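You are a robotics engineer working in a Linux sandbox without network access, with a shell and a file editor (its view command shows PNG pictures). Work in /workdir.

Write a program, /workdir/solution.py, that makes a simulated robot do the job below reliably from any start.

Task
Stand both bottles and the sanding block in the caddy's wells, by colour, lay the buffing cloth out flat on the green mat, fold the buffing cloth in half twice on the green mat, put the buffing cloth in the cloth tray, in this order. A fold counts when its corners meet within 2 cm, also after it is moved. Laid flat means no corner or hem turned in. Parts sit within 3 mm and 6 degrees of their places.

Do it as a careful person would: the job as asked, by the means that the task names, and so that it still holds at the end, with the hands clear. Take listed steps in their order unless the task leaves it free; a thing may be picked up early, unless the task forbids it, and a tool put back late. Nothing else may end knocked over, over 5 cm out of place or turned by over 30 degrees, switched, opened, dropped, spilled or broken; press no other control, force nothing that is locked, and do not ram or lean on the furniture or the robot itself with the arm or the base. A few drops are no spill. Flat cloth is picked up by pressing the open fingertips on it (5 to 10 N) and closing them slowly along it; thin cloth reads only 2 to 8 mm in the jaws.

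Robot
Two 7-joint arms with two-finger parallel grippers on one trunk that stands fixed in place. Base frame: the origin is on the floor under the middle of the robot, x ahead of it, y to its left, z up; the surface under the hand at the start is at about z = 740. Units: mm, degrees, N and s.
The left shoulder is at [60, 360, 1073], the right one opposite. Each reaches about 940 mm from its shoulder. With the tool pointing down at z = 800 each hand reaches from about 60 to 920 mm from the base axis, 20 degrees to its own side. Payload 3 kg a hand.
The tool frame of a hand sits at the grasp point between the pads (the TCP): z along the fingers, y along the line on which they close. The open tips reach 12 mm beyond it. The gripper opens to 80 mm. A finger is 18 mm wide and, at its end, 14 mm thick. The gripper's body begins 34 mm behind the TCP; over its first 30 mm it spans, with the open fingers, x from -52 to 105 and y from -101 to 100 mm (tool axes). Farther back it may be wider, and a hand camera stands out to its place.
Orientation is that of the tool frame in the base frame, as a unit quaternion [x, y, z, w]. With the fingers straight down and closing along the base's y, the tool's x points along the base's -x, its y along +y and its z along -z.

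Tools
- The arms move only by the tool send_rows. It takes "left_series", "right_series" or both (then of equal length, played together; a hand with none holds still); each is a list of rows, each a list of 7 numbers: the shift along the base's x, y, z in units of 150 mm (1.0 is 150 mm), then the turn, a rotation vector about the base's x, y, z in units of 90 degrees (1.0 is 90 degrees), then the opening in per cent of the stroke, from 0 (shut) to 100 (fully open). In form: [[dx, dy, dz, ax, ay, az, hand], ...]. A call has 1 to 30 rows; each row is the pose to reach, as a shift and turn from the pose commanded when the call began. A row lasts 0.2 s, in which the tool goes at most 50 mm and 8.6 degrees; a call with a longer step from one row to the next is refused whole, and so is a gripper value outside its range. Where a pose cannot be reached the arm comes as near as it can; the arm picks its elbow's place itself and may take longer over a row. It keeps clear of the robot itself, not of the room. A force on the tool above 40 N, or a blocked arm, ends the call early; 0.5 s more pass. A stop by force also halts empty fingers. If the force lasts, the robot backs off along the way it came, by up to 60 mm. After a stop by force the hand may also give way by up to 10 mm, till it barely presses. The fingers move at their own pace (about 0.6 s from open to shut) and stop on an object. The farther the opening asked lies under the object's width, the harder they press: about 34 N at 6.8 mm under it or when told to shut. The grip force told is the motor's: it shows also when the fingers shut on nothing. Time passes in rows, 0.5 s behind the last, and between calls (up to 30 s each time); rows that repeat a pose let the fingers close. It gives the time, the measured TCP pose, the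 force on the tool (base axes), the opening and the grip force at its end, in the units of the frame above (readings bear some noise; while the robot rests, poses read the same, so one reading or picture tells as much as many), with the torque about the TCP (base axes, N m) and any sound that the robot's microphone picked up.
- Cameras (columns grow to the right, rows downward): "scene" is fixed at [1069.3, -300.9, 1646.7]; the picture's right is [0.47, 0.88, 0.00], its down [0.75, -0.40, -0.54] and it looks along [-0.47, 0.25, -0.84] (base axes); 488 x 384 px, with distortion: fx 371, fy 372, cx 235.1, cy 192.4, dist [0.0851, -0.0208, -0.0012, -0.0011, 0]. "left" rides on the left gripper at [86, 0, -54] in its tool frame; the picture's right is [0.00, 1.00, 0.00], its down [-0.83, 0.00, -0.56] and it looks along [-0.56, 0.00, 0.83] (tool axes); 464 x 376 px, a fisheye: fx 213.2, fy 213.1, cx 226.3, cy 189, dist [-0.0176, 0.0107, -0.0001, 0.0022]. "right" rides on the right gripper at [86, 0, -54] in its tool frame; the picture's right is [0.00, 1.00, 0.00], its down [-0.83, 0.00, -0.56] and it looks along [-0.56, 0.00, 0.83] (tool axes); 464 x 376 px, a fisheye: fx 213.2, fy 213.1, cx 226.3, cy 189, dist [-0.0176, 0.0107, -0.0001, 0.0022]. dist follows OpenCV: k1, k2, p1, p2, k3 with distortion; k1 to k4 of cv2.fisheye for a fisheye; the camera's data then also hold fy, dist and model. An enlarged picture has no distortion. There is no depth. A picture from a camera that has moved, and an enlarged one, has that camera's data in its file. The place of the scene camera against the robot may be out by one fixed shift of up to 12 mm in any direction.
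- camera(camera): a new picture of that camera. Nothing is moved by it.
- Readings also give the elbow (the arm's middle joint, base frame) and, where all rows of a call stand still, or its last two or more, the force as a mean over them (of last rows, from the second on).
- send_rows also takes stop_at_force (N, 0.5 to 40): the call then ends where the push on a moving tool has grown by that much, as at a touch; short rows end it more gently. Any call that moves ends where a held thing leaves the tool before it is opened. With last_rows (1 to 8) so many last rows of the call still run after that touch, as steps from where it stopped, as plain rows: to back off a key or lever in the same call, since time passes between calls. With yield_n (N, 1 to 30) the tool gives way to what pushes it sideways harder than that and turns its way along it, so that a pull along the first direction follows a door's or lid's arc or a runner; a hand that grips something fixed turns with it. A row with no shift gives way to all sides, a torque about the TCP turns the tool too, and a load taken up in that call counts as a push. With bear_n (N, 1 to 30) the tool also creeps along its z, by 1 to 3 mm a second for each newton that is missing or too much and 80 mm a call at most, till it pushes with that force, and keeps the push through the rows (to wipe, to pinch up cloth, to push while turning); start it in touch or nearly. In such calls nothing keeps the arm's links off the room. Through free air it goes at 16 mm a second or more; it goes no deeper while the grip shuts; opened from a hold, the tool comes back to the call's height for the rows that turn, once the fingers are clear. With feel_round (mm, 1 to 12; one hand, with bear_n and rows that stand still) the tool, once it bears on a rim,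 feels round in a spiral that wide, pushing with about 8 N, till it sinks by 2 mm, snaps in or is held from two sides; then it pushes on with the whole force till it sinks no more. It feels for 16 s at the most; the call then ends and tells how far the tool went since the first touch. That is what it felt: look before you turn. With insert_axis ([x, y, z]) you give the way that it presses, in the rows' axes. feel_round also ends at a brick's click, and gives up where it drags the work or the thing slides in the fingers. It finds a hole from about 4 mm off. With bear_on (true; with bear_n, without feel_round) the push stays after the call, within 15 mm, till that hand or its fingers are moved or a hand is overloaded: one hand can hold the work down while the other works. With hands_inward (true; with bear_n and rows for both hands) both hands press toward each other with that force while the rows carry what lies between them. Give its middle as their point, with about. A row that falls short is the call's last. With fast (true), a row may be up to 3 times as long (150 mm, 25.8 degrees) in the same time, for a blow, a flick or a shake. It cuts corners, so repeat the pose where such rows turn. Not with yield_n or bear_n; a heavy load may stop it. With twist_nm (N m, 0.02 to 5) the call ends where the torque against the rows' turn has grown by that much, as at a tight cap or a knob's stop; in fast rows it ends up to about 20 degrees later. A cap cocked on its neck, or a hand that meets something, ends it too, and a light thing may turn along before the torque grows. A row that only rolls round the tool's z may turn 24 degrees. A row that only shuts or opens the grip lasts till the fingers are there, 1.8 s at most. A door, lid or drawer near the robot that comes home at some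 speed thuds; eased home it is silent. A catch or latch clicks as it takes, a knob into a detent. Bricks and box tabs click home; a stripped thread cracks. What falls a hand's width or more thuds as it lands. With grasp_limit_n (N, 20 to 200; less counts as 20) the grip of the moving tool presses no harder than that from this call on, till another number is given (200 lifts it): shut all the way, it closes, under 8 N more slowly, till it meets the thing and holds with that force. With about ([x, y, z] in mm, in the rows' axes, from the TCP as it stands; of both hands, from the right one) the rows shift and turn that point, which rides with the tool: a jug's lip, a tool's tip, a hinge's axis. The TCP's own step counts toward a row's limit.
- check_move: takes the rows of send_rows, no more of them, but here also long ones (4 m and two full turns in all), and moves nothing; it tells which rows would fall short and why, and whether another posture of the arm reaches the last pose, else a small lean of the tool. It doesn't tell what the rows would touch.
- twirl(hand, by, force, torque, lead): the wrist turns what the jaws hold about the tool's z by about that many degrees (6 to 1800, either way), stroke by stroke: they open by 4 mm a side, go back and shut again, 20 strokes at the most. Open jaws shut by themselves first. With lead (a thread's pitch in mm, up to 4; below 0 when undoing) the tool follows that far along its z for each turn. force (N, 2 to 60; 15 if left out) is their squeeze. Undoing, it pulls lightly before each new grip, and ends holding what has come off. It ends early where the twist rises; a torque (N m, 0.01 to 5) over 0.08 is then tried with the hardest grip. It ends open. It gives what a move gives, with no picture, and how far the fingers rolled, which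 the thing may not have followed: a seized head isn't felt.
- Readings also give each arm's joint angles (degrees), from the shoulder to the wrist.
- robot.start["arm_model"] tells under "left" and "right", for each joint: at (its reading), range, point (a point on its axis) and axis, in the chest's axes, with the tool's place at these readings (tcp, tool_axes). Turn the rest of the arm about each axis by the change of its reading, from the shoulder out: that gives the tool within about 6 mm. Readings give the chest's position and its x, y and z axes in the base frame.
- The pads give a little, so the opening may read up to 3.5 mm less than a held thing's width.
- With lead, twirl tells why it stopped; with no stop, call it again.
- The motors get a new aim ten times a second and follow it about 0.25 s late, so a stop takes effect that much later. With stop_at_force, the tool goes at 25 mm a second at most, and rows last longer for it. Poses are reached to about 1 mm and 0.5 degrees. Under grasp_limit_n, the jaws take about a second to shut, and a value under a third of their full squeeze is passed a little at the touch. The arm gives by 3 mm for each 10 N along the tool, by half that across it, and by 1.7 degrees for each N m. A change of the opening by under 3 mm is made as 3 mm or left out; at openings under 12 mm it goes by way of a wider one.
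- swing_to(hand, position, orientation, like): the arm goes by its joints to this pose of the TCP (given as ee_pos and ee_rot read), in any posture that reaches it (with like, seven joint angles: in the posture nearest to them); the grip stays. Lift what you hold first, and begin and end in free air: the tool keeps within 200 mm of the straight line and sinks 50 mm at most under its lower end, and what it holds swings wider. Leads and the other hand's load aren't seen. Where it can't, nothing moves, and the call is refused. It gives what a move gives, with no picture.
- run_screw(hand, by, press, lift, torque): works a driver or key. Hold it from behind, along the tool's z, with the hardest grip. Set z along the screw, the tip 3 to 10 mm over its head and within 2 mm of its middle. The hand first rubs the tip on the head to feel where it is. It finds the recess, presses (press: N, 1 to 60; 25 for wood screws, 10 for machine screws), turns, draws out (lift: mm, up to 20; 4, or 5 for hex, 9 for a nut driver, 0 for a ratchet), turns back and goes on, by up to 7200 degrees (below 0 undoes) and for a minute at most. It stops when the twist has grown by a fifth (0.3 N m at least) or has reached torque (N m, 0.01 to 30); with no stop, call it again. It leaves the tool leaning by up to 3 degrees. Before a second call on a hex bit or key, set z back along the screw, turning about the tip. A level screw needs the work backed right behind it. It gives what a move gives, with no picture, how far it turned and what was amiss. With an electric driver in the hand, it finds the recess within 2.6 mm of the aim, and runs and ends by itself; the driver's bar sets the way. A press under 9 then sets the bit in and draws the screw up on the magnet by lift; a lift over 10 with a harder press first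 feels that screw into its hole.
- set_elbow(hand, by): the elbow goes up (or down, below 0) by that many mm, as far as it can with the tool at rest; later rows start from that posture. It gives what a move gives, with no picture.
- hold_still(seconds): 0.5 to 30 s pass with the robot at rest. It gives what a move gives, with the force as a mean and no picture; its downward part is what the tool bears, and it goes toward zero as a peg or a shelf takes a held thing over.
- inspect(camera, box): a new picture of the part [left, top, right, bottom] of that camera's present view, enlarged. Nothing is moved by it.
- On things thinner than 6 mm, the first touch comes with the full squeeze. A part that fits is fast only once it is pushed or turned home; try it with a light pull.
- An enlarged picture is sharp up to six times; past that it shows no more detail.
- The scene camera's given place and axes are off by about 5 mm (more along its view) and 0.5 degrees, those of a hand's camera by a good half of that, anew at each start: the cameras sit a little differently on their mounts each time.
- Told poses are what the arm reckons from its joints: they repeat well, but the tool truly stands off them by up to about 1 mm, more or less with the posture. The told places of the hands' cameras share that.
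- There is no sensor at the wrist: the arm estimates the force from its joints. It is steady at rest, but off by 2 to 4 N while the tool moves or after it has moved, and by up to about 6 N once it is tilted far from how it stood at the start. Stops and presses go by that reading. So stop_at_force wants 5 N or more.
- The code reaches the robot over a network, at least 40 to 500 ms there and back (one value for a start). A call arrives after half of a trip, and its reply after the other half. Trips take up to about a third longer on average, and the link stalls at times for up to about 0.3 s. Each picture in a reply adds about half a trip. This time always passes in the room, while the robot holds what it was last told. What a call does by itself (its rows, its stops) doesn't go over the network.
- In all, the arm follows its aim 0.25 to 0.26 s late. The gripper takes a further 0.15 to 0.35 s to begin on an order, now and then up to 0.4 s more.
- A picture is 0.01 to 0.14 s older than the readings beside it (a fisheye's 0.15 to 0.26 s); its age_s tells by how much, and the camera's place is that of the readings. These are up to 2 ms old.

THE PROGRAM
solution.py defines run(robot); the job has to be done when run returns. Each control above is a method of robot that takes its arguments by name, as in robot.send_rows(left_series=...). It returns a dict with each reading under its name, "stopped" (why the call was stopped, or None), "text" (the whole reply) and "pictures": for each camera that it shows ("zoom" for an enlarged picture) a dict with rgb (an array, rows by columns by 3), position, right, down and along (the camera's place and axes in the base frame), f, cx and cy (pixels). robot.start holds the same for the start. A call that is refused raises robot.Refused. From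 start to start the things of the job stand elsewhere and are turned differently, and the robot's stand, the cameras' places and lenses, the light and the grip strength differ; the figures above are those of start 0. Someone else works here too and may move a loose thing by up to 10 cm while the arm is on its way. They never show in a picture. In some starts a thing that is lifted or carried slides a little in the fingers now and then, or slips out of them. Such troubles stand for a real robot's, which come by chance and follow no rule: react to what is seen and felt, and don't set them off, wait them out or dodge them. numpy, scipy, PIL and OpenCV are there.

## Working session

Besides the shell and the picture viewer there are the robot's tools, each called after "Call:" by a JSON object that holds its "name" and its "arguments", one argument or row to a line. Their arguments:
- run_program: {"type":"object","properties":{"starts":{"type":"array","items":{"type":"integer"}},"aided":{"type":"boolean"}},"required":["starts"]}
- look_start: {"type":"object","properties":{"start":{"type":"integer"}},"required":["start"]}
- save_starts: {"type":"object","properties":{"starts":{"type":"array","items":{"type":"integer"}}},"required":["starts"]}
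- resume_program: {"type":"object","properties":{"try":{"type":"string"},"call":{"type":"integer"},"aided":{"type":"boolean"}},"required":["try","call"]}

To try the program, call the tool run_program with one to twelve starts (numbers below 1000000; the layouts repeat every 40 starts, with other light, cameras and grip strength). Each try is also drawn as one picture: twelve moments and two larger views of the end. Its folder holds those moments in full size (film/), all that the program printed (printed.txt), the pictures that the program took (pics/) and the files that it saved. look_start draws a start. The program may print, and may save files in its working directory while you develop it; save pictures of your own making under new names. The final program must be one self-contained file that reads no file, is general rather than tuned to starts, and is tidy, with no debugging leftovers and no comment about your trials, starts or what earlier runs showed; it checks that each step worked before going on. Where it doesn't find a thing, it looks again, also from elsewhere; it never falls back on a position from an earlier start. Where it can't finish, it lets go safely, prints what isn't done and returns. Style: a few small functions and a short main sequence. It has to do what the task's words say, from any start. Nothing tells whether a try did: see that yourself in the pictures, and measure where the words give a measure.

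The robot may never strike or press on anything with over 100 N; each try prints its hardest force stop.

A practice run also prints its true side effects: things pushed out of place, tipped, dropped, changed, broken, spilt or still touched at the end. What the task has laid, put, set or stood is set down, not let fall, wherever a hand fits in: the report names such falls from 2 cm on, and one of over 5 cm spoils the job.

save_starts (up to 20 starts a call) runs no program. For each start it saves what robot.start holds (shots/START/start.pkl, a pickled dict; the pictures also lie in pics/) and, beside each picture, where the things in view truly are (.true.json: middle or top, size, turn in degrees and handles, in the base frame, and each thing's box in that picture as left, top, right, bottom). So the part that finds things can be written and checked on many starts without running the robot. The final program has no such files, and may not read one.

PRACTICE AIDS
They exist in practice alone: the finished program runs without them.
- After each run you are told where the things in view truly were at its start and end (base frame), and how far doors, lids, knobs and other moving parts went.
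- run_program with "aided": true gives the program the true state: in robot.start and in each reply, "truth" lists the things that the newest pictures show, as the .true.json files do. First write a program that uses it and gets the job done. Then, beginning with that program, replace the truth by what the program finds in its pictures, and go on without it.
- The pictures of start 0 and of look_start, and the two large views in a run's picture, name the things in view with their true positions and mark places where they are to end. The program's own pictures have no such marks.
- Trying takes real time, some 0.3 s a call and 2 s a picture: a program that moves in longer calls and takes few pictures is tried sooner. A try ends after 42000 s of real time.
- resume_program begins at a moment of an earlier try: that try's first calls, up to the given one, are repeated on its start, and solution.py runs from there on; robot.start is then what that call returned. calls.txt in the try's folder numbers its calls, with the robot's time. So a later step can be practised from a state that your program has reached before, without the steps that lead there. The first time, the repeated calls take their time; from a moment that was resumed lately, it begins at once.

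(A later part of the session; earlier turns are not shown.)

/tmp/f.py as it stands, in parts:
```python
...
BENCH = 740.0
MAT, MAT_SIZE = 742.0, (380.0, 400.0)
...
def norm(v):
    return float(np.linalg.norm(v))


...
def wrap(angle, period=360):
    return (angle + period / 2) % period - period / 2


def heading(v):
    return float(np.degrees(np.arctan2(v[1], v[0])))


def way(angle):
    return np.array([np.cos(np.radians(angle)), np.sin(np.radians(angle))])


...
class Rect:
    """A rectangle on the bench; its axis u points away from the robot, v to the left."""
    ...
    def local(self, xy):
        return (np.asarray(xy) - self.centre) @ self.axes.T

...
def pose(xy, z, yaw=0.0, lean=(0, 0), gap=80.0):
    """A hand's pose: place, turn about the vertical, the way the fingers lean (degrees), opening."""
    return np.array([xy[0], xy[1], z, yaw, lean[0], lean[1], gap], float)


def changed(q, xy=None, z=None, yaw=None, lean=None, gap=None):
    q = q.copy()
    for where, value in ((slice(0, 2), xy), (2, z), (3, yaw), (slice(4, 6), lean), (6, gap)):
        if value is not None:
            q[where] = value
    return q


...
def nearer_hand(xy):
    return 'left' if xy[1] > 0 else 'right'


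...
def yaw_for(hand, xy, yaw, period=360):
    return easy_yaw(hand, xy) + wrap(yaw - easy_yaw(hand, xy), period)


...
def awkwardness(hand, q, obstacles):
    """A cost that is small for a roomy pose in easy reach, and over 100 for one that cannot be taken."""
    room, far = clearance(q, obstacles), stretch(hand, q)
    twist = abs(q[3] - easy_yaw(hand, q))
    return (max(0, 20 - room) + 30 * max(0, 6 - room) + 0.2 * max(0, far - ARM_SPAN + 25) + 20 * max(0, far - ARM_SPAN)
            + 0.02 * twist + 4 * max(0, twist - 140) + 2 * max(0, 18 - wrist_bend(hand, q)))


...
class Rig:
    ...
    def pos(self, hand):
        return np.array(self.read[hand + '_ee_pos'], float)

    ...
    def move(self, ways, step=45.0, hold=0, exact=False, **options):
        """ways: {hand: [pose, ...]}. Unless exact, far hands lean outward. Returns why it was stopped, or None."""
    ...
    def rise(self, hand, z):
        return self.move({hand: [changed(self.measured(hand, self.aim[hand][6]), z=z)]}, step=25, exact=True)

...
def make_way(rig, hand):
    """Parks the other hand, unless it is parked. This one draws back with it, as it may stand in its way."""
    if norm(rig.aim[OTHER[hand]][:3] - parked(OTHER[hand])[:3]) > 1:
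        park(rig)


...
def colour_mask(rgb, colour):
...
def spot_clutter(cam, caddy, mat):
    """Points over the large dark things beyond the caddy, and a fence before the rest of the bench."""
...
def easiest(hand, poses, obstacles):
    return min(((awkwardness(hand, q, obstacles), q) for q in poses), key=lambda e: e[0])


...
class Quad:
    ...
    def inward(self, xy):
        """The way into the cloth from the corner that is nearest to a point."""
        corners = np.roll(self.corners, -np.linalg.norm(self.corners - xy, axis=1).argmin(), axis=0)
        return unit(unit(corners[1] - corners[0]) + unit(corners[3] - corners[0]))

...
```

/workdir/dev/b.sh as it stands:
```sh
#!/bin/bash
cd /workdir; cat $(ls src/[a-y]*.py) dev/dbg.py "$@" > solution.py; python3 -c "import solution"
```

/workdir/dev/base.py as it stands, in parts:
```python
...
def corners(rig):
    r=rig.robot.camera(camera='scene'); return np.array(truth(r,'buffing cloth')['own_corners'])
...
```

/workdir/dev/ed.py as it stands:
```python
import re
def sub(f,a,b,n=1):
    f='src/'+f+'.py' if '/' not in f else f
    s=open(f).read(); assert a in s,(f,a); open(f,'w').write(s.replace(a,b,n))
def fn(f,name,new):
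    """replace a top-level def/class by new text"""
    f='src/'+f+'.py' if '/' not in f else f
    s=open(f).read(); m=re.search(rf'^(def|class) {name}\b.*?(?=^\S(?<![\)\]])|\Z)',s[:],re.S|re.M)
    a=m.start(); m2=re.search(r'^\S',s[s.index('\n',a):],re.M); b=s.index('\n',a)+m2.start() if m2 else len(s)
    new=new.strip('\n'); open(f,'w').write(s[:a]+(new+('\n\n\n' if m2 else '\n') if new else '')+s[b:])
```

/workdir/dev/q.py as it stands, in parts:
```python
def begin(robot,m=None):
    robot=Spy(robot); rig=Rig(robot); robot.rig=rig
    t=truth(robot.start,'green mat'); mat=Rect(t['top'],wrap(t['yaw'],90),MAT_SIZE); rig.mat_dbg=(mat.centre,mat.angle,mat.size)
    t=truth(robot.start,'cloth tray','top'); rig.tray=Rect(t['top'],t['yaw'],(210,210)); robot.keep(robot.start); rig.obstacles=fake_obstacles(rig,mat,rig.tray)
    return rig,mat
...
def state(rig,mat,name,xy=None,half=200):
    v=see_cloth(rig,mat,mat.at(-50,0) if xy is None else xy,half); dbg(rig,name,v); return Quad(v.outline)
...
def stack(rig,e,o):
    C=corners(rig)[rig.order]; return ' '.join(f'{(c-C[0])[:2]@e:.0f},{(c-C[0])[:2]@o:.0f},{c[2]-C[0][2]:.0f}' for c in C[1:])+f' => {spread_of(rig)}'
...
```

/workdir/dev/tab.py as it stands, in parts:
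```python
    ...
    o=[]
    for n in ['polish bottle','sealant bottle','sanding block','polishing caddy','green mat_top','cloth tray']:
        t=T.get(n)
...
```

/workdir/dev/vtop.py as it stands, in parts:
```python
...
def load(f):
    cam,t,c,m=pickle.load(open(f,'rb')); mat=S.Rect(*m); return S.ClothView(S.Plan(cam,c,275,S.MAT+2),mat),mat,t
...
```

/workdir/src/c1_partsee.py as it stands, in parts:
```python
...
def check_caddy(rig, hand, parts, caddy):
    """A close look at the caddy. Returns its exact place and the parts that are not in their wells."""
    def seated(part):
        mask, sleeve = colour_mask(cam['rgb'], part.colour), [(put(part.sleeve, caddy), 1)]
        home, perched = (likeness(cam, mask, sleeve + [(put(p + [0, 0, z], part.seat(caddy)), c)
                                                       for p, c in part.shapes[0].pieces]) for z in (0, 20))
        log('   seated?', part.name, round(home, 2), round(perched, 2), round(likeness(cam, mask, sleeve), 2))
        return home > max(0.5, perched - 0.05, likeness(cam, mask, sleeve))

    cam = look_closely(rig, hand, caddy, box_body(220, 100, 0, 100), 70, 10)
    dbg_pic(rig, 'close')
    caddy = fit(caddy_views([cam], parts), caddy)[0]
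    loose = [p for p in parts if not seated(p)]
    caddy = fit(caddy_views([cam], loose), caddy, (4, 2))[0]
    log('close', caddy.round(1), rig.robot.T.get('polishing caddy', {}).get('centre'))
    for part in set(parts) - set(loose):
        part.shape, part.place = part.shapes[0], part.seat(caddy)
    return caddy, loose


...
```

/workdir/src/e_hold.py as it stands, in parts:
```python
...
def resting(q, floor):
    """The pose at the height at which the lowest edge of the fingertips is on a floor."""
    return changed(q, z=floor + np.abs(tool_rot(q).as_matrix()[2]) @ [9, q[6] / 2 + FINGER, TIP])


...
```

```bash
cd /workdir && head -50 runs/186_start90/log.txt | cut -c1-190; cat src/c2_parts.py
```

```text
settle right [-22.7, -10.7, 34.6, 110.9, 6.0, 78.0, -4.8] -> [50.9, -10.8, -33.0, 111.2, -5.8, 77.8, 4.8] 3.0 None
p01_wide t 9.1 call 6 []
caddy [ 683.4 -177.7  740.    -3.7] 0.8 0.65
calibrated [ 680.2 -177.5  740.    -3.3] 0.95 [ 3.66  0.28 -1.57 -0.14 -0.    0.08]
p02_close t 24.7 call 14 [[71.0, 23.2, -57.5, 118.1, 29.6, 42.4, -89.9]]
   seated? sanding block 0.53 0.43 0.61
   seated? sealant bottle 0.62 0.36 0.67
   seated? polish bottle 0.46 0.27 0.66
close [ 679.9 -177.4  740.    -3.3] [680.0, -178.0, 754.0]
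   sanding block [ 518.2 -330.   740.    67.5] 0.97 False
   sealant bottle [ 511.3 -223.6  740.    71.3] 0.76 False
   polish bottle [ 722.2 -357.4  740.   -11.1] 0.78 False
order [('sanding block', 6), ('sealant bottle', 1), ('polish bottle', 1)]
hover sanding block [0.6 0.4 0.  0. ] 0.97 [ 518. -330.  777.   68.   -5.  -11.   52.]
p03_hover t 33.4 call 17 [[61.1, 27.9, -49.9, 140.0, 22.9, 30.6, -74.8]]
  STOP call 18 stopped in row 2 (right hand): the force on the tool changed by as much as was asked; the commanded pose now lies on the row's line, as far along as the tool got
settle right [103.1, 24.1, -101.7, 102.5, 23.5, 83.4, -17.3] -> [27.9, -2.4, -12.9, 103.8, -0.7, 78.8, 0.5] 3.3 None
p04_wide t 43.2 call 22 []
caddy [ 679.5 -177.5  740.    -3.6] 0.82 0.63
p05_close t 46.7 call 24 [[25.0, 12.3, -8.9, 120.2, 3.7, 37.7, -72.8]]
   seated? sanding block 0.54 0.44 0.62
   seated? sealant bottle 0.63 0.36 0.68
   seated? polish bottle 0.46 0.27 0.67
close [ 680.1 -177.4  740.    -3.3] [680.0, -178.0, 754.0]
   sanding block [ 518.  -330.5  740.    67.9] 0.99 False
   sealant bottle [ 510.7 -223.9  740.     3.2] 0.88 False
   polish bottle [ 721.4 -357.3  740.    41.9] 0.81 False
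p06_blocktop t 58.8 call 28 [[16.2, 3.9, -17.1, 142.2, 2.0, 33.9, -115.6]]
ink {None: 0.072, 0: 0.0, 90: 0.0, 180: 0.0, 270: 0.0} [49.5 29.5 46. ] [ 518. -330.  740.   69.]
settle right [16.2, 3.9, -17.1, 142.2, 2.0, 33.9, -115.6] -> [5.6, 3.7, -6.6, 142.2, 0.7, 33.9, -114.5] 1.4 None
order [('sanding block', 6), ('sealant bottle', 1), ('polish bottle', 1)]
hover sanding block [ 0.6  0.   0.  -1.2] 0.98 [ 518. -330.  777.   69.   -4.  -11.   52.]
p07_hover t 68.4 call 32 [[7.5, 16.9, -2.3, 140.4, -20.4, 29.9, -45.4]]
  STOP call 33 stopped in row 2 (right hand): the force on the tool changed by as much as was asked; the commanded pose now lies on the row's line, as far along as the tool got
settle right [8.5, -2.7, 6.1, 104.2, 0.7, 78.6, 0.0] -> [48.7, -3.3, -32.9, 104.2, -1.8, 78.6, 1.3] 2.1 None
p08_wide t 76.9 call 37 []
caddy [ 680.2 -177.2  740.    -3.7] 0.83 0.64
p09_close t 80.4 call 39 [[47.2, 14.5, -31.6, 120.0, 12.1, 38.0, -78.2]]
   seated? sanding block 0.53 0.43 0.61
   seated? sealant bottle 0.62 0.35 0.67
   seated? polish bottle 0.46 0.27 0.67
close [ 680.  -177.6  740.    -3.3] [680.0, -178.0, 754.0]
   sanding block [ 518.4 -330.   740.    68.1] 0.98 False
   sealant bottle [ 511.1 -223.5  740.     9. ] 0.87 False
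   polish bottle [ 722.2 -357.2  740.    34.4] 0.81 False
p10_blocktop t 92.5 call 43 [[36.5, 4.7, -37.3, 142.0, 5.6, 34.3, -118.4]]
ink {None: 0.043, 0: 0.0, 90: 0.0, 180: 0.0, 270: 0.0} [49.5 29.5 46. ] [ 518. -330.  740.   69.]
order [('sanding block', 6), ('sealant bottle', 1), ('polish bottle', 1)]
hover sanding block [ 0.7  0.2  0.  -1.2] 0.98 [ 518. -330.  777.   69.   -4.  -11.   52.]
p11_hover t 101.0 call 46 [[39.6, 20.0, -31.4, 140.8, 0.2, 28.4, -59.5]]


# ---------------------------------------------------------------- filling the caddy

PLAY = 22.0             # by which the open fingers are wider than a part
SKIM, SLIDE = 10.0, 21.0        # room under a carried part: over the bench, and over things, as it may slide in the fingers


def holding(hand, shape, place, yaw, tilt, depth):
    """The pose that holds a part at a place; the fingers tilt about the line on which they close."""
    width = shape.size[1 if shape.round or abs(wrap(yaw - place[3], 180)) < 45 else 0]
    return pose(place, place[2] + shape.top - depth, yaw_for(hand, place, yaw), tilt * way(yaw), width + PLAY)


def easiest(hand, poses, obstacles):
    return min(((awkwardness(hand, q, obstacles), q) for q in poses), key=lambda e: e[0])


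def best_grasp(hand, part, seat, obstacles):
    """The cost and the two poses of the best way to take a part and to seat it."""
    shape, options = part.shape, []
    grips = [(range(0, 360, 15), d) for d in (28, 21)] if shape.round else [((0, 180), 9), ((90, 270), 9)]
    for tilt in (0, -12, 12, -24, 24, -36, 36, -45, -54):
        if options and min(o[0] for o in options) < abs(tilt) / 3:
            break
        for rank, (turns, depth) in enumerate(grips):
            (to_take, take), (to_give, give) = (
                easiest(hand, [holding(hand, shape, p, p[3] + turn, tilt, depth) for turn in turns], obstacles)
                for p in (part.place, seat))
            options.append((to_take + to_give + abs(tilt) / 3 + 8 * rank, take, give))
    return min(options, key=lambda o: o[0])


def surroundings(part, parts, caddy, clutter, seated=()):
    """Points over all that stands round a part, with some of the others thought of as seated."""
    others = [p for p in parts if p is not part]
    return np.vstack([clutter] + [put(p.sleeve[1::2], caddy) for p in others]
                     + [put(p.shape.skin, p.seat(caddy) if p in seated else p.place) for p in others])


def next_part(hand, parts, loose, caddy, clutter):
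    """Picks the order that leaves the hand most room. Returns its first part with its cost and poses."""
    orders = [[(p, frozenset(order[:i])) for i, p in enumerate(order)] for order in itertools.permutations(loose)]
    plans = {(p, done): best_grasp(hand, p, p.seat(caddy), surroundings(p, parts, caddy, clutter, done))
             for p, done in set(itertools.chain(*orders))}
    order = min(orders, key=lambda steps: sum(plans[s][0] for s in steps))
    log('order', [(s[0].name, round(plans[s][0])) for s in order])
    return (order[0][0], *plans[order[0]])


def grips(rig, hand, q):
    """Whether the fingers press on a thing as wide as the one that a pose was made for."""
    return abs(rig.opening(hand) + 1 - (q[6] - PLAY)) < 5 and rig.read[hand + '_gripper_force'] > 8


def take_part(rig, hand, part, q):
    """Hovers over a part, makes sure that it is still there, and grips it."""
    rig.move({hand: [changed(q, z=BENCH + 290), changed(q, z=BENCH + 180)]})
    if not rig.move({hand: [changed(q, z=BENCH + part.shape.top + 28)]}, hold=2, exact=True, stop_at_force=12):
        cam = picture(rig, hand)
        score, place = fit_part(cam, colour_mask(cam['rgb'], part.colour), part.shape, part.place)
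        turn = 0 if part.shape.round else place[3] - part.place[3]
        log('hover', part.name, (place - part.place).round(1), round(score, 2), q.round())
        dbg_pic(rig, 'hover')
        q = changed(q, xy=put(q[:3] - part.place[:3], [*place[:3], turn])[:2], yaw=q[3] + turn,
                    lean=q[4:6] @ way(q[3]) * way(q[3] + turn))
        if (score > 0.5 and norm(place[:2] - part.place[:2]) < 14
                and not rig.move({hand: [q]}, step=20, exact=True, stop_at_force=10)):
            rig.grip([hand], [q[6] - PLAY + 4, 0, 0])
            log('grip', rig.opening(hand), rig.read[hand + '_gripper_force'], rig.pos(hand))
            if grips(rig, hand, q):
                return True
            rig.grip([hand], [q[6]])
    rig.rise(hand, BENCH + 180)
    return False


def headroom(q, radius, obstacles):
    """How far a hand has to be lifted for itself, and a part that stands within this radius under it, to clear everything."""
    under = obstacles[np.linalg.norm(obstacles[:, :2] - q[:2], axis=1) < radius + 12, 2]
    lift = max([SKIM, *(under - BENCH + SLIDE)])
    while lift < 130 and clearance(changed(q, z=q[2] + lift, gap=q[6] - PLAY), obstacles) < 9:
        lift += 12
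    return min(lift, 150)


def carry_way(radius, start, goal, vias, obstacles):
    """Poses that carry a part by way of some points, no higher than what is in the way calls for."""
    corners = np.array([start[:2], *vias, goal[:2]])
    run = np.r_[0, np.cumsum(np.linalg.norm(np.diff(corners, axis=0), axis=1))]
    turns = np.array([(q[3], q[4:6] @ way(q[3])) for q in (start, goal)])
    count, foot = 3 + int(max(norm(turns[1] - turns[0]) / 7, run[-1] / 22)), min(start[2], goal[2])
    path = [pose([np.interp(t, run, c) for c in corners.T], foot, yaw, tilt * way(yaw), goal[6])
            for t, (yaw, tilt) in zip(np.linspace(0, run[-1], count), np.linspace(*turns, count))]
    lifts = [headroom(q, radius, obstacles) for q in path]
    return [changed(q, z=foot + lift, gap=0) for q, lift in zip(path, ndimage.maximum_filter1d(lifts, 3))]


def take_back(rig, hand, path, start):
    """Carries a part, if it is still held, back along its path and sets it down where it was taken."""
    if rig.opening(hand) > 15:
        reached = np.argmin([norm(q - rig.measured(hand, 0)) for q in path])
        rig.move({hand: [changed(q, z=q[2] + SLIDE) for q in path[reached::-1]]}, step=28, exact=True)
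        rig.move({hand: [start]}, step=5, exact=True, stop_at_force=8)


def lower_part(rig, hand, goal):
    """Lowers the held part till it stands, feeling for the hole if it meets a rim. Tells whether it went down."""
    def height():
        return rig.pos(hand)[2] - goal[2]

    if rig.move({hand: [changed(goal, z=goal[2] + 20 + SLIDE, gap=0)]}, step=20, exact=True) or not grips(rig, hand, goal):
        return False
    rig.move({hand: [changed(goal, z=goal[2] - 2, gap=0)]}, step=5, exact=True, stop_at_force=8)
    log('seat', (rig.pos(hand) - goal[:3]).round(1), rig.read[hand + '_ft_force'])
    for _ in range(2):
        if 3 < height() < 19 and grips(rig, hand, goal):
            rig.move({hand: [changed(rig.measured(hand, 0), z=goal[2] - 1)]}, step=3, exact=True, stop_at_force=10)
            log('pushed', (rig.pos(hand) - goal[:3]).round(1))
    if 13 < height() < 26 and grips(rig, hand, goal):
        rig.grip([hand], [0] * 3, bear_n=10, feel_round=6, insert_axis=[0, 0, -1])
        log('felt', (rig.pos(hand) - goal[:3]).round(1))
    return height() <= 13


def release_part(rig, hand, q):
    rig.grip([hand], [min(max(rig.opening(hand), q[6] - PLAY - 3) + 16, 80)])
    rig.rise(hand, max(rig.pos(hand)[2], BENCH + 170))


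def seat_part(rig, hand, part, take, give, beside, obstacles):
    """Takes a part into its well from the side. One that has slid in the fingers or will not go in is stood back
    on the bench. Tells whether it was held all the way."""
    if not take_part(rig, hand, part, take):
        return False
    start, gate = rig.aim[hand], give[:2] + 75 * beside
    detour, radius = 90 * left_of(unit(gate - start[:2])), np.linalg.norm(part.shape.body[:, :2], axis=1).max()
    path = min((carry_way(radius, start, give, vias, obstacles) for vias in
                ([], [gate], *([(start[:2] + gate) / 2 + k * detour, gate] for k in (-1, 1)))),
               key=lambda poses: sum(q[2] - start[2] + 10 for q in poses))
    stopped = rig.move({hand: path}, step=28, exact=True)
    log('carried', [int(q[2] - start[2]) for q in path], rig.opening(hand))
    if stopped or not grips(rig, hand, give) or not lower_part(rig, hand, give):
        take_back(rig, hand, path, start)
    kept = grips(rig, hand, give)
    release_part(rig, hand, give)
    return kept


def ways_up(hand, shape, place, obstacles):
    """Costs and poses for taking a fallen part near its top and setting it down upright."""
    xy = place[:2] + (shape.size[0] / 2 - 9) * way(place[3])
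    low, high = shape.top / 2 if len(shape.pieces) > 1 else shape.top - 9, shape.size[0] - 9
    spots = [xy] + [xy + 60 * way(a) for a in range(0, 360, 60)]
    for flip, tilt in itertools.product((1, -1), (10, 20, 28, 36, 45)):
        yaw, gap = place[3] + 90 - 90 * flip, shape.size[1] + PLAY
        after = flip * min(90 - tilt, 62 if high < 50 else 80)
        take = pose(xy, BENCH + low, yaw_for(hand, xy, yaw), -flip * tilt * way(yaw), gap)
        gives = [pose(s, BENCH + high + 1, yaw_for(hand, s, a), after * way(a), gap)
                 for s in spots if np.linalg.norm(obstacles[:, :2] - s, axis=1).min() > 55 or s is xy
                 for a in heading(flip * outward(hand, s)) + np.arange(-60, 61, 20)]
        cost, give = min(((awkwardness(hand, q, obstacles) + max(0, stretch(hand, changed(q, lean=(0, 0))) - ARM_SPAN + 30), q)
                          for q in gives), key=first)
        yield cost + awkwardness(hand, take, obstacles) + 90 - tilt - 0.7 * abs(after), take, give


def stand_up(rig, hand, part, obstacles):
    """Turns a fallen part upright. One that lies where the hand cannot do that is slid toward a better place instead."""
    def best(shift):
        return min(ways_up(hand, part.shape, part.place + [*shift, 0, 0], obstacles), key=first)

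    cost, take, give = best((0, 0))
    log('stand up', round(cost), take.round(), give.round())
    if cost > 200:
        away, rig.obstacles = min(map(way, range(0, 360, 45)), key=lambda w: best(35 * w)[0]), obstacles
        nudge(rig, part.place[:2], away, 35 * away, BENCH + part.shape.top - 3)
        rig.obstacles = NOTHING
        park(rig)
    elif take_part(rig, hand, part, take):
        start = rig.aim[hand]
        path = carry_way(part.shape.size[0], changed(start, z=give[2] + 12), changed(give, z=give[2] + 12), [], obstacles)
        if rig.move({hand: path}, step=28, exact=True):
            take_back(rig, hand, path, start)
        else:
            rig.move({hand: [changed(give, z=give[2] - 3, gap=0)]}, step=5, exact=True, stop_at_force=6)
        log('stood', [int(q[2] - give[2]) for q in path], (rig.pos(hand) - give[:3]).round())
        release_part(rig, hand, give)


def fill_caddy(rig, mat, tray):
    """Stands the three parts in their wells. Returns points all over the filled caddy."""
    side = -np.sign(mat.local(tray.centre)[1])
    hand, around = 'left' if side > 0 else 'right', mat.at(0, side * 310)
    parts = make_parts()
    loose, misses, calibrated = parts, 0, False
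    for attempt in range(24):
        cam = look_over_parts(rig, hand, around, misses)
        dbg_pic(rig, 'wide')
        caddy = spot_caddy(cam, parts, around)
        misses += 1
        if misses > 7:
            break
        if caddy is None:
            continue
        around = (mat.at(0, side * 330) + caddy[:2]) / 2
        if not calibrated:
            calibrated = calibrate(rig, hand, parts, caddy)
            cam = remounted(cam, rig.mount[hand])
        caddy, loose = check_caddy(rig, hand, parts, caddy)
        sleeves = np.vstack([put(p.sleeve[1::2], caddy) for p in parts])
        if not loose:
            return np.vstack([put(p.shape.skin, p.place) for p in parts] + [sleeves])
        if not all(spot_part(cam, p, caddy) for p in loose):
            continue
        misses, clutter = 0, spot_clutter(cam, caddy, mat)
        if parts[0] in loose and parts[0].upset:
            find_block_top(rig, hand, parts[0], attempt < 16)
        rig.settle(hand, ELBOW_IN)
        fallen, upright = ([p for p in loose if p.shape.fallen == state] for state in (True, False))
        part, cost, take, give = next_part(hand, parts, upright, caddy, clutter) if upright else [np.inf] * 4
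        if fallen and cost > 100:
            part = fallen[attempt % len(fallen)]
        obstacles = np.vstack([surroundings(part, parts, caddy, clutter), sleeves])
        if part.shape.fallen:
            stand_up(rig, hand, part, obstacles)
        else:
            part.upset |= not seat_part(rig, hand, part, take, give, side * mat.axes[1], obstacles)
    raise Failed('not in the caddy: ' + ', '.join(p.name for p in loose))
```

```bash
cd /workdir && grep -E '^hover|STOP|^grip|^carried' runs/186_start90/log.txt | cut -c1-100 | awk '{print $1,$2,$3,$7,$15,$16,$17,$18,$19}' | tr '\n' ';' | cut -c1-1500; echo; sed -n '16,20p' runs/186_start90/calls.txt | cut -c1-400; python3 - <<'EOF'
import pickle,glob
d=pickle.load(open('/workdir/runs/186_start90/p03_hover.pkl','rb'))
print({k:v for k,v in d[2].items() if k.startswith('right')})
s=pickle.load(open(glob.glob('/workdir/shots/*/start.pkl')[0],'rb'))
m=s['arm_model']['right']; print([j['range'] for j in (m['joints'] if 'joints' in m else m.values()) if isinstance(j,dict)])
EOF
grep -h -A3 '^hover sanding' runs/179_start50/log.txt runs/17[026]_start{10,50}/log.txt 2>/dev/null | cut -c1-120; python3 -c "
import pickle,cv2
d=pickle.load(open('/workdir/runs/186_start90/p03_hover.pkl','rb'));a=d[0]['rgb'][:,:,::-1]
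import glob;b=cv2.imread(sorted(glob.glob('/workdir/runs/186_start90/film/*'))[3]);b=cv2.resize(b,(int(b.shape[1]*376/b.shape[0]),376))
import numpy as np;cv2.imwrite('/workdir/dev/m1.png',np.hstack([a,b]))"
```

```text
hover sanding block 0. -5. -11. 52.]  ;STOP call 18 2 changed by as much as;hover sanding block 0. -4. -11. 52.]  ;STOP call 33 2 changed by as much as;hover sanding block 0. -4. -11. 52.]  ;STOP call 47 2 changed by as much as;hover sanding block 0. -4. -11. 52.]  ;STOP call 60 2 changed by as much as;hover sanding block 0. -4. -11. 52.]  ;STOP call 73 2 changed by as much as;hover sanding block 0. -4. -11. 52.]  ;STOP call 86 2 passed its limit at 40;hover sanding block 0. -4. -11. 52.]  ;STOP call 99 2 changed by as much as;hover sanding block 0. 68. -4. -11. 52.] ;STOP call 113 2 changed by as much as;hover sanding block 0. -4. -11. 52.]  ;STOP call 126 2 passed its limit at 42;hover sanding block 0. 68. -4. -11. 52.] ;STOP call 139 2 changed by as much as;hover sanding block 0. -4. -11. 52.]  ;STOP call 152 2 changed by as much as;hover sanding block 0. -4. -11. 52.]  ;STOP call 166 2 changed by as much as;hover sanding block 0. -4. -11. 52.]  ;STOP call 179 2 changed by as much as;hover sanding block 0. -4. -11. 52.]  ;STOP call 192 2 changed by as much as;hover sanding block 0. -4. -11. 52.]  ;STOP call 205 2 changed by as much as;hover sanding block 0. -4. -11. 52.]  ;STOP call 219 2 changed by as much as;hover sanding block 0. -4. -11. 52.]  ;STOP call 232 2 changed by as much as;hover sanding block 0. -4. -11. 52.]  ;STOP call 245 2 passed its limit at 42;hover sanding block 0. 68. -4. -11. 52.] ;STOP call 258 2 changed by as much as;hover sanding block 0. -4. -11. 

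16 33.4 s send_rows
17 33.5 s camera
18 35.2 s send_rows
19 36.8 s send_rows
20 39.9 s send_rows
{'right_ee_pos': [518.5, -330.3, 813.5], 'right_ee_rot': [-0.552, 0.828, -0.057, -0.087], 'right_ft_force': [2.0, -0.2, 0.4], 'right_mean force': [2.05, -0.19, 0.26], 'right_moment': [0.0, 0.19, 0.04], 'right_opening': 51.5, 'right_gripper_force': 0.1, 'right_joint angles': [61.1, 27.9, -49.9, 140.0, 22.9, 30.6, -74.8], 'right_elbow': [209.0, -220.1, 1326.9], "right joints allow a turn about the tool's z of": [220.0, -160.0]}
[]
hover sanding block [ 1.5 -1.   0.  -1. ] 0.99 [ 518. -330.  777.   68.  -13.  -33.   52.]
p06_hover t 64.4 call 33 [[48.5, 28.5, -35.0, 130.3, -17.0, 49.1, -40.6]]
grip 30.1 40.0 [ 519.5 -330.7  777.3]
carried [21, 21, 21, 21, 21, 21, 21, 21, 21, 21, 21, 21, 21, 21, 49, 49, 49, 49] 30.1
--
hover sanding block [ 0.4 -1.5  0.  -0.2] 0.99 [ 519. -330.  777.   67.  -14.  -33.   52.]
p06_hover t 66.2 call 33 [[48.2, 28.3, -34.8, 130.2, -16.8, 49.4, -40.3]]
grip 30.0 31.5 [ 519.5 -331.1  776.1]
carried [21, 21, 21, 21, 21, 21, 21, 21, 21, 21, 21, 21, 21, 21, 49, 49, 49, 49] 30.0
--
hover sanding block [ 0.7 -1.3  0.  -0.6] 0.99 [ 518. -330.  777.   68.  -14.  -33.   52.]
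p06_hover t 68.5 call 33 [[50.6, 28.9, -37.1, 130.6, -15.3, 48.6, -41.8]]
grip 30.0 30.7 [ 518.8 -331.   777.3]
carried [21, 21, 21, 21, 21, 21, 21, 21, 21, 21, 21, 21, 21, 21, 49, 49, 49, 49] 30.0
```

View /workdir/dev/m1.png

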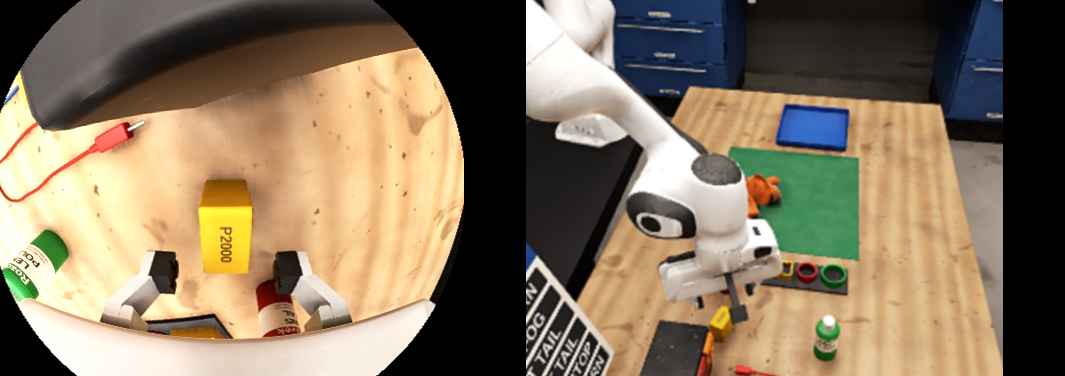

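```bash
cd /workdir && grep -n -A32 '^def spot_clutter' src/c1_partsee.py; grep -n -A22 '^def look_over_parts' src/c1_partsee.py;  grep -n -A14 '^def colour_mask\|^def picture\|^class Plan' src/b_see.py; python3 - <<'EOF'
import pickle,cv2,numpy as np
ims=[]
for r in ('186_start90','179_start50'):
    d=pickle.load(open(f'/workdir/runs/{r}/p01_wide.pkl','rb')); ims.append(d[0]['rgb'][:,:,::-1]); print(d[1]['right lamp cluster'])
cv2.imwrite('/workdir/dev/m1.png',np.hstack([cv2.resize(i,(600,int(600*i.shape[0]/i.shape[1])))[:480] for i in ims]))
EOF
```

```text
102:def spot_clutter(cam, caddy, mat):
103-    """Points over the large dark things beyond the caddy, and a fence before the rest of the bench."""
104-    plan = Plan(cam, caddy, 480, BENCH, 4.0)
105-    dark = ndimage.binary_closing(colour_mask(plan.rgb, 'dark') & plan.seen, iterations=2)
106-    dark = ndimage.binary_dilation(ndimage.binary_opening(dark, iterations=5), iterations=12, mask=dark)
107-    dark = ndimage.binary_dilation(dark, iterations=2)
108-    border = plan.points[(dark & ~ndimage.binary_erosion(dark)).ravel()][::3]
109-    beyond = mat.axes[1] * np.sign(mat.local(caddy[:2])[1])
110-    border = border[(border[:, :2] - caddy[:2]) @ beyond > 150]
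111-    fence = [[*(caddy[:2] + u * mat.axes[0] + 305 * beyond), z] for u in range(-480, 481, 40) for z in (900, 1000, 1100)]
112-    return np.vstack([border + [0, 0, z] for z in (40, 85, 130)] + [fence])
113-
114-
115-def caddy_views(cams, parts):
116-    bodies = [('dark', PLATE)] + [(p.colour, p.sleeve) for p in parts]
117-    return [(cam, colour_mask(cam['rgb'], colour), body) for cam in cams for colour, body in bodies]
118-
119-
120-def spot_caddy(cam, parts, around):
121-    """The place of the dark plate that bears the coloured wells, or None."""
122-    plan = Plan(cam, around, 280, WELL_FLOOR, 3.0)
123-    cover = plan.seen * np.maximum(colour_mask(plan.rgb, 'dark'),
124-                                   0.6 * np.max([colour_mask(plan.rgb, p.colour) for p in parts], 0))
125-    cells = np.stack(np.mgrid[-40:41, -40:41][::-1], -1) * plan.grain
126-    scores = []
127-    for turn in range(0, 180, 6):
128-        inset = Rect((0, 0), turn, np.ptp(PLATE, axis=0)[:2]).inset(cells)
129-        plate, margin = inset > 0, (inset < -4) & (inset > -20)
130-        scores.append(cv2.filter2D(cover, -1, plate / plate.sum() - margin / margin.sum()))
131-    guesses = [[*plan.place(cell[::-1])[0], BENCH, 6 * np.argmax([s[cell] for s in scores]) + flip]
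132-               for cell in peaks(np.max(scores, 0), 41, 0)[:4] for flip in (0, 180)]
133-    views = caddy_views([cam], parts)
134-    place, share, _ = max((fit(views, guess) for guess in guesses), key=lambda f: f[1], default=(None, 0, None))
139:def look_over_parts(rig, hand, centre, attempt):
140-    """A wide picture of the bench round a point; each attempt takes it from another place."""
141-    out = outward(hand, centre)
142-    target = centre + (20, 90, -70)[attempt % 3] * out + (0, 60, -60)[attempt % 3] * left_of(out)
143-    rig.move({hand: [changed(rig.aim[hand], z=max(rig.aim[hand][2], 1050)),
144-                     view_pose([*target, BENCH], 530, heading(out))]}, hold=1)
145-    rig.settle(hand, ELBOW_IN)
146-    return picture(rig, hand, put(box_body(620, 520, 0, 0), [*centre, BENCH, heading(out)]) if attempt < 3 else None)
147-
148-
149-def look_closely(rig, hand, place, body, turn, lean, distance=280, slant=18):
150-    out = outward(hand, place)
151-    q = view_pose([*place[:2], WELL_RIM], distance, heading(out) - SIDE[hand] * turn, lean * out, slant)
152-    rig.move({hand: [q]}, hold=2)
153-    return picture(rig, hand, put(body, place))
154-
155-
156-def calibrate(rig, hand, parts, caddy):
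157-    """Views the empty caddy from three sides, which tells how the camera sits on the hand."""
158-    cams = [look_closely(rig, hand, caddy, box_body(220, 100, 0, 30), *view)
159-            for view in ((150, 28, 260), (80, 10, 220), (0, 0, 280))]
160-    place, share, mount = fit(caddy_views(cams, parts), caddy, (12, 6, 3, 2), with_mount=True)
161-    log('calibrated', place.round(1), round(share, 2), mount.round(2))
34:def picture(rig, hand, points=None):
35-    """A picture of a hand's camera; with points, an enlarged one of the part that holds them."""
36-    if points is None:
37-        cam = rig.robot.camera(camera=hand)['pictures'][hand]
38-    else:
39-        start = rig.robot.start
40-        whole = turned(start['pictures'][hand], rig.rot(hand) * Rot.from_quat(start[hand + '_ee_rot']).inv(),
41-                       rig.pos(hand) + rig.rot(hand).apply(LENS))
42-        size, uv = np.array(whole['rgb'].shape[1::-1]), project(whole, points)
43-        low, high = np.clip(uv.min(0), 0, size - 24), np.clip(uv.max(0) + 1, 24, size)
44-        box = [int(v) for v in (*low, *np.maximum(high, low + 24))]
45-        cam = rig.robot.inspect(camera=hand, box=box)['pictures']['zoom']
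46-    return remounted(dict(cam, tool=rig.rot(hand)), rig.mount[hand])
47-
48-
--
62:class Plan:
63-    """A picture laid onto a level plane: a square map round a point."""
64-
65-    def __init__(self, cam, centre, half, z, grain=1.0):
66-        self.cam, self.grain, self.origin = cam, grain, np.asarray(centre[:2], float) - half
67-        steps = np.arange(0, 2 * half, grain)
68-        self.x, self.y = np.meshgrid(self.origin[0] + steps, self.origin[1] + steps)
69-        self.points = np.stack([self.x.ravel(), self.y.ravel(), np.full(self.x.size, z)], 1)
70-        uv = project(cam, self.points).astype(np.float32).reshape(*self.x.shape, 2)
71-        height, width = cam['rgb'].shape[:2]
72-        self.seen = (uv[..., 0] >= 0) & (uv[..., 0] <= width - 1) & (uv[..., 1] >= 0) & (uv[..., 1] <= height - 1)
73-        self.rgb = cv2.remap(cam['rgb'], uv, None, cv2.INTER_LINEAR)
74-
75-    def place(self, pixels):
76-        return self.origin + np.asarray(pixels, float).reshape(-1, 2) * self.grain
--
99:def colour_mask(rgb, colour):
100-    hue, sat, val = hsv(cv2.GaussianBlur(rgb, (0, 0), 0.6))
101-    if colour == 'dark':
102-        return (val < 0.16) | ((val < 0.68) & (sat < np.maximum(0.2, 0.75 - 1.2 * val)))
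103-    if colour == 'yellow':      # pale in the light, a deep brown in the shade
104-        return (hue > np.minimum(16 + 28 * val, 33)) & (hue < 70) & (sat > np.clip(1.5 - hue / 50, 0.35, 0.72)) & (val > 0.1)
105-    middle, spread, least = {'green': (135, 45, 0.25), 'blue': (215, 25, 0.3), 'red': (354, 17, 0.45)}[colour]
106-    return (np.abs(wrap(hue - middle)) < spread) & (sat > least) & (val > 0.08)
107-
108-
109-def find_edges(cam, mask, body, place, reach, count=64):
110-    """Follows a convex body's silhouette and finds the border of its colour within reach (mm) of it.
111-    Returns the body's points, and for each the line in the picture that it should fall on, scaled to mm."""
112-    uv = project(cam, put(body, place))
113-    hull = cv2.convexHull(uv.astype(np.float32), returnPoints=False)[:, 0]
{'name': 'right lamp cluster', 'centre': [466.0, -481.0, 804.0], 'size': [150.0, 98.0, 128.0], 'yaw': 87.0, 'tilt': 0, 'foot_top_z': [740.0, 868.0]}
{'name': 'right lamp cluster', 'centre': [466.0, -481.0, 804.0], 'size': [150.0, 98.0, 128.0], 'yaw': 87.0, 'tilt': 0, 'foot_top_z': [740.0, 868.0]}
```

View /workdir/dev/m1.png

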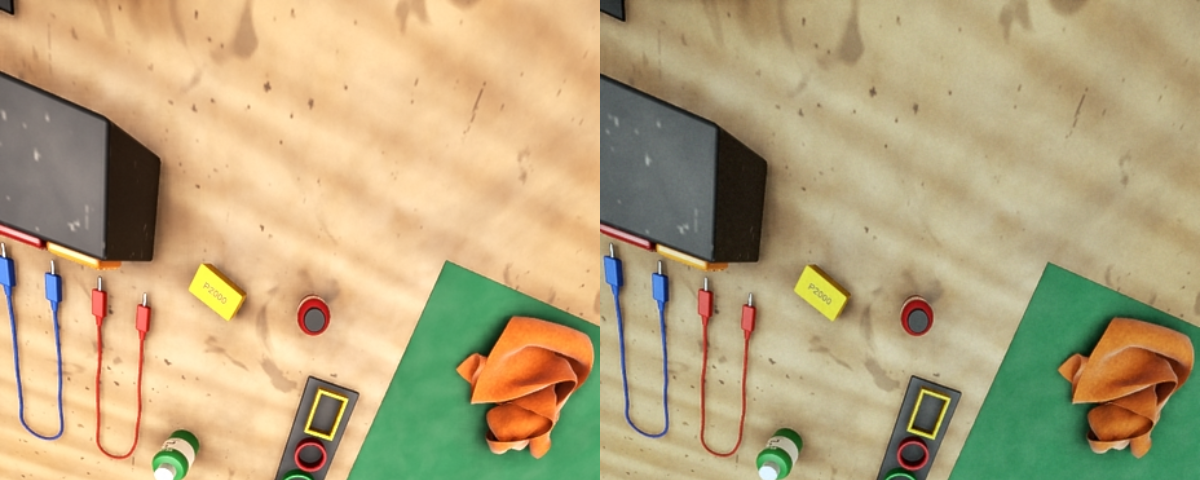

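```bash
cd /workdir && cat > /tmp/e3.py <<'EOF'
import sys; sys.path.insert(0,'dev')
from ed import *
sub('c1_partsee','''    dark = ndimage.binary_closing(colour_mask(plan.rgb, 'dark') & plan.seen, iterations=2)
''','''    value = plan.rgb.max(2)
    dark = ndimage.binary_closing((colour_mask(plan.rgb, 'dark') | (value < 0.4 * np.median(value[plan.seen]))) & plan.seen, iterations=2)
''')
sub('c2_parts','''def easiest(hand, poses, obstacles):
    return min(((awkwardness(hand, q, obstacles), q) for q in poses), key=lambda e: e[0])
''','''def easiest(hand, poses, obstacles, failed):
    return min(((awkwardness(hand, q, obstacles) + 40 * sum(norm(q - f) < 15 for f in failed), q) for q in poses), key=first)
''')
sub('c2_parts',"for turn in turns], obstacles)","for turn in turns], obstacles, part.failed)")
sub('c2_parts','''    rig.rise(hand, BENCH + 180)
    return False''','''    part.failed.append(q)
    rig.rise(hand, BENCH + 180)
    return False''')
EOF
python3 /tmp/e3.py; grep -n 'upset' src/c1_partsee.py; cat > /tmp/t1.py <<'EOF'
import sys,pickle,glob,numpy as np,importlib.util
def load(f):
    s=importlib.util.spec_from_file_location('m',f); m=importlib.util.module_from_spec(s); s.loader.exec_module(m); return m
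A,B=load('/workdir/solution.py'),load('/tmp/f.py')
for f in sorted(glob.glob('/workdir/runs/1[78][0269]_start*/p01_wide.pkl')):
    cam,T,_,_=pickle.load(open(f,'rb'))
    if 'right lamp cluster' not in T or 'polishing caddy' not in T: continue
    m=T['green mat_top']; L=T['right lamp cluster']; out=[]
    for S in (A,B):
        mat=S.Rect(m['top'],S.wrap(m['yaw'],90),S.MAT_SIZE); c=np.array([*T['polishing caddy']['centre'][:2],740,0])
        P=S.spot_clutter(cam,c,mat); P=P[P[:,2]==780][:,:2]
        R=S.Rect(L['centre'],L['yaw'],L['size'][:2]); sd=np.sign(mat.local(c[:2])[1])
        v=mat.local(P)[:,1]*sd if len(P) else np.array([999]); out.append(round(v.min()-(mat.local(R.centre)[1]*sd-75)))
    print(f[14:].split('/')[0].replace('_start','_'),out,end='; ')
EOF
```

```text
30:        self.shape, self.place, self.upset = shapes[0], None, False
89:        if best > 0.6 and not part.upset:
```

```bash
cd /workdir && sed -i 's/self.shape, self.place, self.upset = shapes\[0\], None, False/self.shape, self.place, self.upset, self.failed = shapes[0], None, False, []/' src/c1_partsee.py && python3 dev/final.py /tmp/f.py >/dev/null; python3 /tmp/t1.py; grep -h 'RESULT \(fold2\|square\|tray\|spine\|laid\|shut\|up\)' runs/186_start{85,95,97}/log.txt | head -24 | cut -c8-
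```

```text
170_10 [-7, -8]; 170_13 [-5, -5]; 170_18 [-14, -14]; 170_19 [-5, -10]; 170_40 [-5, -5]; 170_41 [2, -2]; 172_10 [-32, -27]; 172_13 [-5, -5]; 172_15 [1, -2]; 172_17 [-2, -7]; 172_2 [-7, -10]; 172_5 [-6, -10]; 179_42 [2, -2]; 179_50 [-67, -67]; 179_52 [5, 1]; 179_57 [-9, -10]; 186_85 [-9, -10]; 186_87 [-3, -5]; 186_92 [-3, -7]; 186_94 [-90, -90]; 186_97 [-4, -10]; shut 1,-2,8 -286,-9,13 -284,-16,7
up 1,-2,8 -144,0,102 -149,-14,97
fold2 right 203 2.7 2.4 30 @ 382
square 1,-1,4 10,-19,10 -1,-21,15 =21/25~26 n81 @ 394
square 1,-1,4 12,-17,3 2,-14,3 =21/21~18 @ 404
square 1,-1,4 10,-16,4 -4,0,4 =22/22~21 @ 413
shut 2,-3,9 -282,-12,23 -280,-7,13
up 2,-3,9 -131,-10,110 -135,-5,98
fold2 right 189 2.7 3.7 30 @ 772
square 2,-3,9 13,-13,12 -6,-10,9 =20/22~20 @ 781
shut 3,-4,0 -262,-9,16 -272,-6,5
up 3,-4,0 -128,-7,91 -146,3,82
fold2 right 175 2.4 10.9 30 @ 1001
square 3,-5,0 -14,-2,-4 -27,-2,8 =30/31~32 n89 es9 eh10 @ 1013
square 4,-4,0 -12,-3,-3 -26,1,3 =31/31~29 n89 eh9 @ 1025
square 5,-5,0 1,-4,0 -3,-1,6 =9/10~12 @ 1034
spine 6,-5,1 1,-4,1 -8,-2,6 w3.7
laid 6,-5,0 2,-4,1 -21,-5,4 w3.4
tray 7,-6,1 3,-6,2 -17,1,4 =25/25~24 n93 @ 1059
tray 16,-9,0 14,-7,2 -2,-1,5 =20/20~19 @ 1068
shut -12,24,-7 -284,4,15 -282,-12,7
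up -12,24,-7 -150,5,102 -148,-10,92
fold2 right 172 2.7 3.7 30 @ 1530
square -14,25,-4 6,5,11 -4,-14,13 =40/44~28 n91 eh42 @ 1540
```

```bash
cd /workdir && grep -h 'RESULT square' runs/186_start{95,94}/log.txt | sed -n '1,3p;$p' | cut -c8-; cat > dev/n1.py <<'EOF'
def touch(rig,xy,inward,floor=MAT,turn=0):
    hand=nearer_hand(xy); q=resting(pose(xy,0,yaw_for(hand,xy,heading(inward)+turn,180),(0,0),0),floor); make_way(rig,hand)
    rig.move({hand:[changed(rig.aim[hand],z=max(rig.aim[hand][2],q[2]+50),gap=0),changed(q,z=q[2]+50),changed(q,z=q[2]+11)]},step=30,hold=2,exact=True)
    f0=rig.read[hand+'_ft_force'][2]
    rig.move({hand:[changed(q,z=q[2]+1)]},step=0.9,exact=True,stop_at_force=5)
    return hand,q,f0
def truths(rig):
    rig.robot.camera(camera='scene'); return corners(rig)[rig.order]
def frame(rig,mat):
    C=corners(rig); T=rig.robot.T['buffing cloth']; sq=state(rig,mat,'s',np.array(T['centre'][:2]),140); inward=sq.inward(C[:,:2].mean(0))
    side=rig.side=int(np.sign(mat.local(rig.tray.centre)[1])); e,o=(way(heading(-inward)+s*side*45) for s in (1,-1))
    return sq,inward,e,o
def show(D,e,o): return ' '.join(f'{n}({d[:2]@e:.0f},{d[:2]@o:.0f})' for n,d in zip('bhst',D))
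def run(robot):
    rig,mat=begin(robot); sq,inward,e,o=frame(rig,mat); rig.order=ORDER
    C=truths(rig); print(stack(rig,e,o))
    for name,up,rows in (('lightfast',1.5,1),('lightslow',1.5,12),('heavyfast',-3,1),('heavyslow',-3,20)):
        for dn,d in (('-o',-o),('+o',o),('-e',-e),('+e',e)):
            xy=C[3,:2]+30*inward; hand,q,f0=touch(rig,xy,inward); z=rig.pos(hand)[2]-q[2]; f=rig.read[hand+'_ft_force'][2]
            R=[[0,0,up/150,0,0,0,0]]*2+[[*(15*d*(i+1)/rows/150).tolist(),up/150,0,0,0,0] for i in range(rows)]
            rig.read=rig.robot.send_rows(**{hand+'_series':R}); f2=rig.read[hand+'_ft_force'][2]; st=rig.read['stopped']
            rig.rise(hand,q[2]+60); N=truths(rig); print(name,dn,f'z{z:.1f} f{f-f0:.0f}/{f2-f0:.0f}',show(N-C,e,o),'STOP' if st else ''); C=N
        print(stack(rig,e,o))
EOF
python3 - <<'EOF'
import pickle,glob
for r in ('186_start95','186_start94','186_start85'):
    print(r,[int(i) for i in pickle.load(open(sorted(glob.glob(f'/workdir/runs/{r}/c*_square.pkl'))[0],'rb'))['order']])
EOF
```

```text
square -3,-2,4 14,-17,0 -59,-20,18 =72/74~48 n79 et28 es9 eh8 @ 310
square -3,-2,4 15,-17,0 4,-10,12 =23/24~22 n91 es10 @ 320
square -3,-2,4 16,-17,0 -0,-5,11 =24/24~22 n93 es7 @ 329
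square 3,-2,1 1,-3,3 -3,-5,7 =6/9~11 @ 288
186_start95 [2, 1, 0, 3]
186_start94 [3, 2, 1, 0]
186_start85 [2, 1, 0, 3]
```

```bash
cd /workdir && echo "ORDER=[2,1,0,3]" > dev/ord.py && dev/b.sh dev/q.py dev/ord.py dev/n1.py
```

```text
(no output)
```

Call:
{"name": "resume_program", "arguments": {
  "try": "186_start95",
  "call": 329,
  "aided": true
}}

```text
start 95: the program ran to its end; ended at 834 s after 86 calls; force stops 0; side effects: none; picture: runs/187_start95/film.png
truly, at the start (base frame, mm): polish bottle middle [963.0, -306.0, 790.0], turned 12.0 degrees; sealant bottle middle [618.0, -353.0, 786.0], turned -155.0 degrees; sanding block middle [696.0, -257.0, 763.0], turned -53.0 degrees; buffing cloth middle [751.0, 13.0, 763.0], its own corners [[817.0, -12.0, 743.0], [830.0, 69.0, 770.0], [699.0, -29.0, 749.0], [746.0, -82.0, 745.0]], 22% lying open; green mat top [724.0, 32.0, 742.0], turned 98.0 degrees; cloth tray top [680.0, 388.0, 744.0], turned 114.0 degrees; wiring chart middle [545.0, -790.0, 930.0], turned 98.0 degrees; cloth tray middle [680.0, 388.0, 752.0], turned 114.0 degrees; right lamp cluster middle [679.0, -565.0, 804.0], turned 98.0 degrees; breakout box middle [699.0, -769.0, 786.0], turned 98.0 degrees
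truly, at the end (base frame, mm): polish bottle middle [892.0, -217.0, 798.0], turned -21.0 degrees; sealant bottle middle [835.0, -225.0, 794.0], turned 154.0 degrees; sanding block middle [772.0, -234.0, 771.0], turned -172.0 degrees; buffing cloth middle [669.0, -14.0, 747.0], its own corners [[639.0, -108.0, 743.0], [620.0, -97.0, 746.0], [618.0, -101.0, 743.0], [602.0, -90.0, 747.0]], 28% lying open; green mat top [724.0, 32.0, 742.0], turned 98.0 degrees; cloth tray top [680.0, 388.0, 744.0], turned 114.0 degrees; polishing caddy middle [830.0, -226.0, 754.0], turned -172.0 degrees; red plug middle [767.0, -482.0, 746.0], turned 98.0 degrees
-3,-2,4 16,-17,0 -0,-5,11 => (24, 24)
lightfast -o z6.2 f2/0 b(0,0) h(0,0) s(0,0) t(0,-7) 
lightfast +o z6.2 f2/0 b(0,0) h(0,0) s(-0,1) t(-2,14) 
lightfast -e z6.1 f4/1 b(0,0) h(0,0) s(-3,1) t(-13,1) 
lightfast +e z5.9 f2/0 b(0,0) h(1,0) s(2,-0) t(13,-2) 
-2,-2,3 14,-15,0 -2,0,10 => (23, 25)
lightslow -o z6.1 f3/2 b(0,0) h(0,0) s(-1,-0) t(-0,-6) 
lightslow +o z6.1 f1/1 b(0,0) h(-1,-0) s(0,6) t(-1,14) 
lightslow -e z5.8 f0/-0 b(0,0) h(0,0) s(-11,3) t(-14,1) 
lightslow +e z6.2 f0/-2 b(0,0) h(1,0) s(3,-1) t(10,-3) 
-2,-2,3 6,-8,3 -7,6,7 => (19, 19)
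heavyfast -o z6.2 f1/8 b(0,0) h(-1,-0) s(1,-2) t(0,-7) 
heavyfast +o z6.0 f2/4 b(0,0) h(0,0) s(0,2) t(-5,12) 
heavyfast -e z5.9 f2/7 b(0,0) h(0,0) s(-4,-0) t(-13,2) 
heavyfast +e z5.8 f2/6 b(0,0) h(0,0) s(10,-3) t(14,0) 
-3,-2,2 13,-11,0 -11,13,4 => (34, 34)
heavyslow -o z5.8 f2/6 b(0,0) h(-0,-2) s(0,-8) t(1,-11) 
heavyslow +o z5.8 f2/4 b(0,0) h(1,1) s(-1,2) t(-5,11) 
heavyslow -e z5.7 f2/6 b(0,0) h(-7,1) s(-6,1) t(-12,1) 
heavyslow +e z5.3 f1/6 b(0,0) h(6,-1) s(6,-2) t(12,-2) 
-3,-3,3 13,-18,0 -15,12,4 => (41, 41)
```

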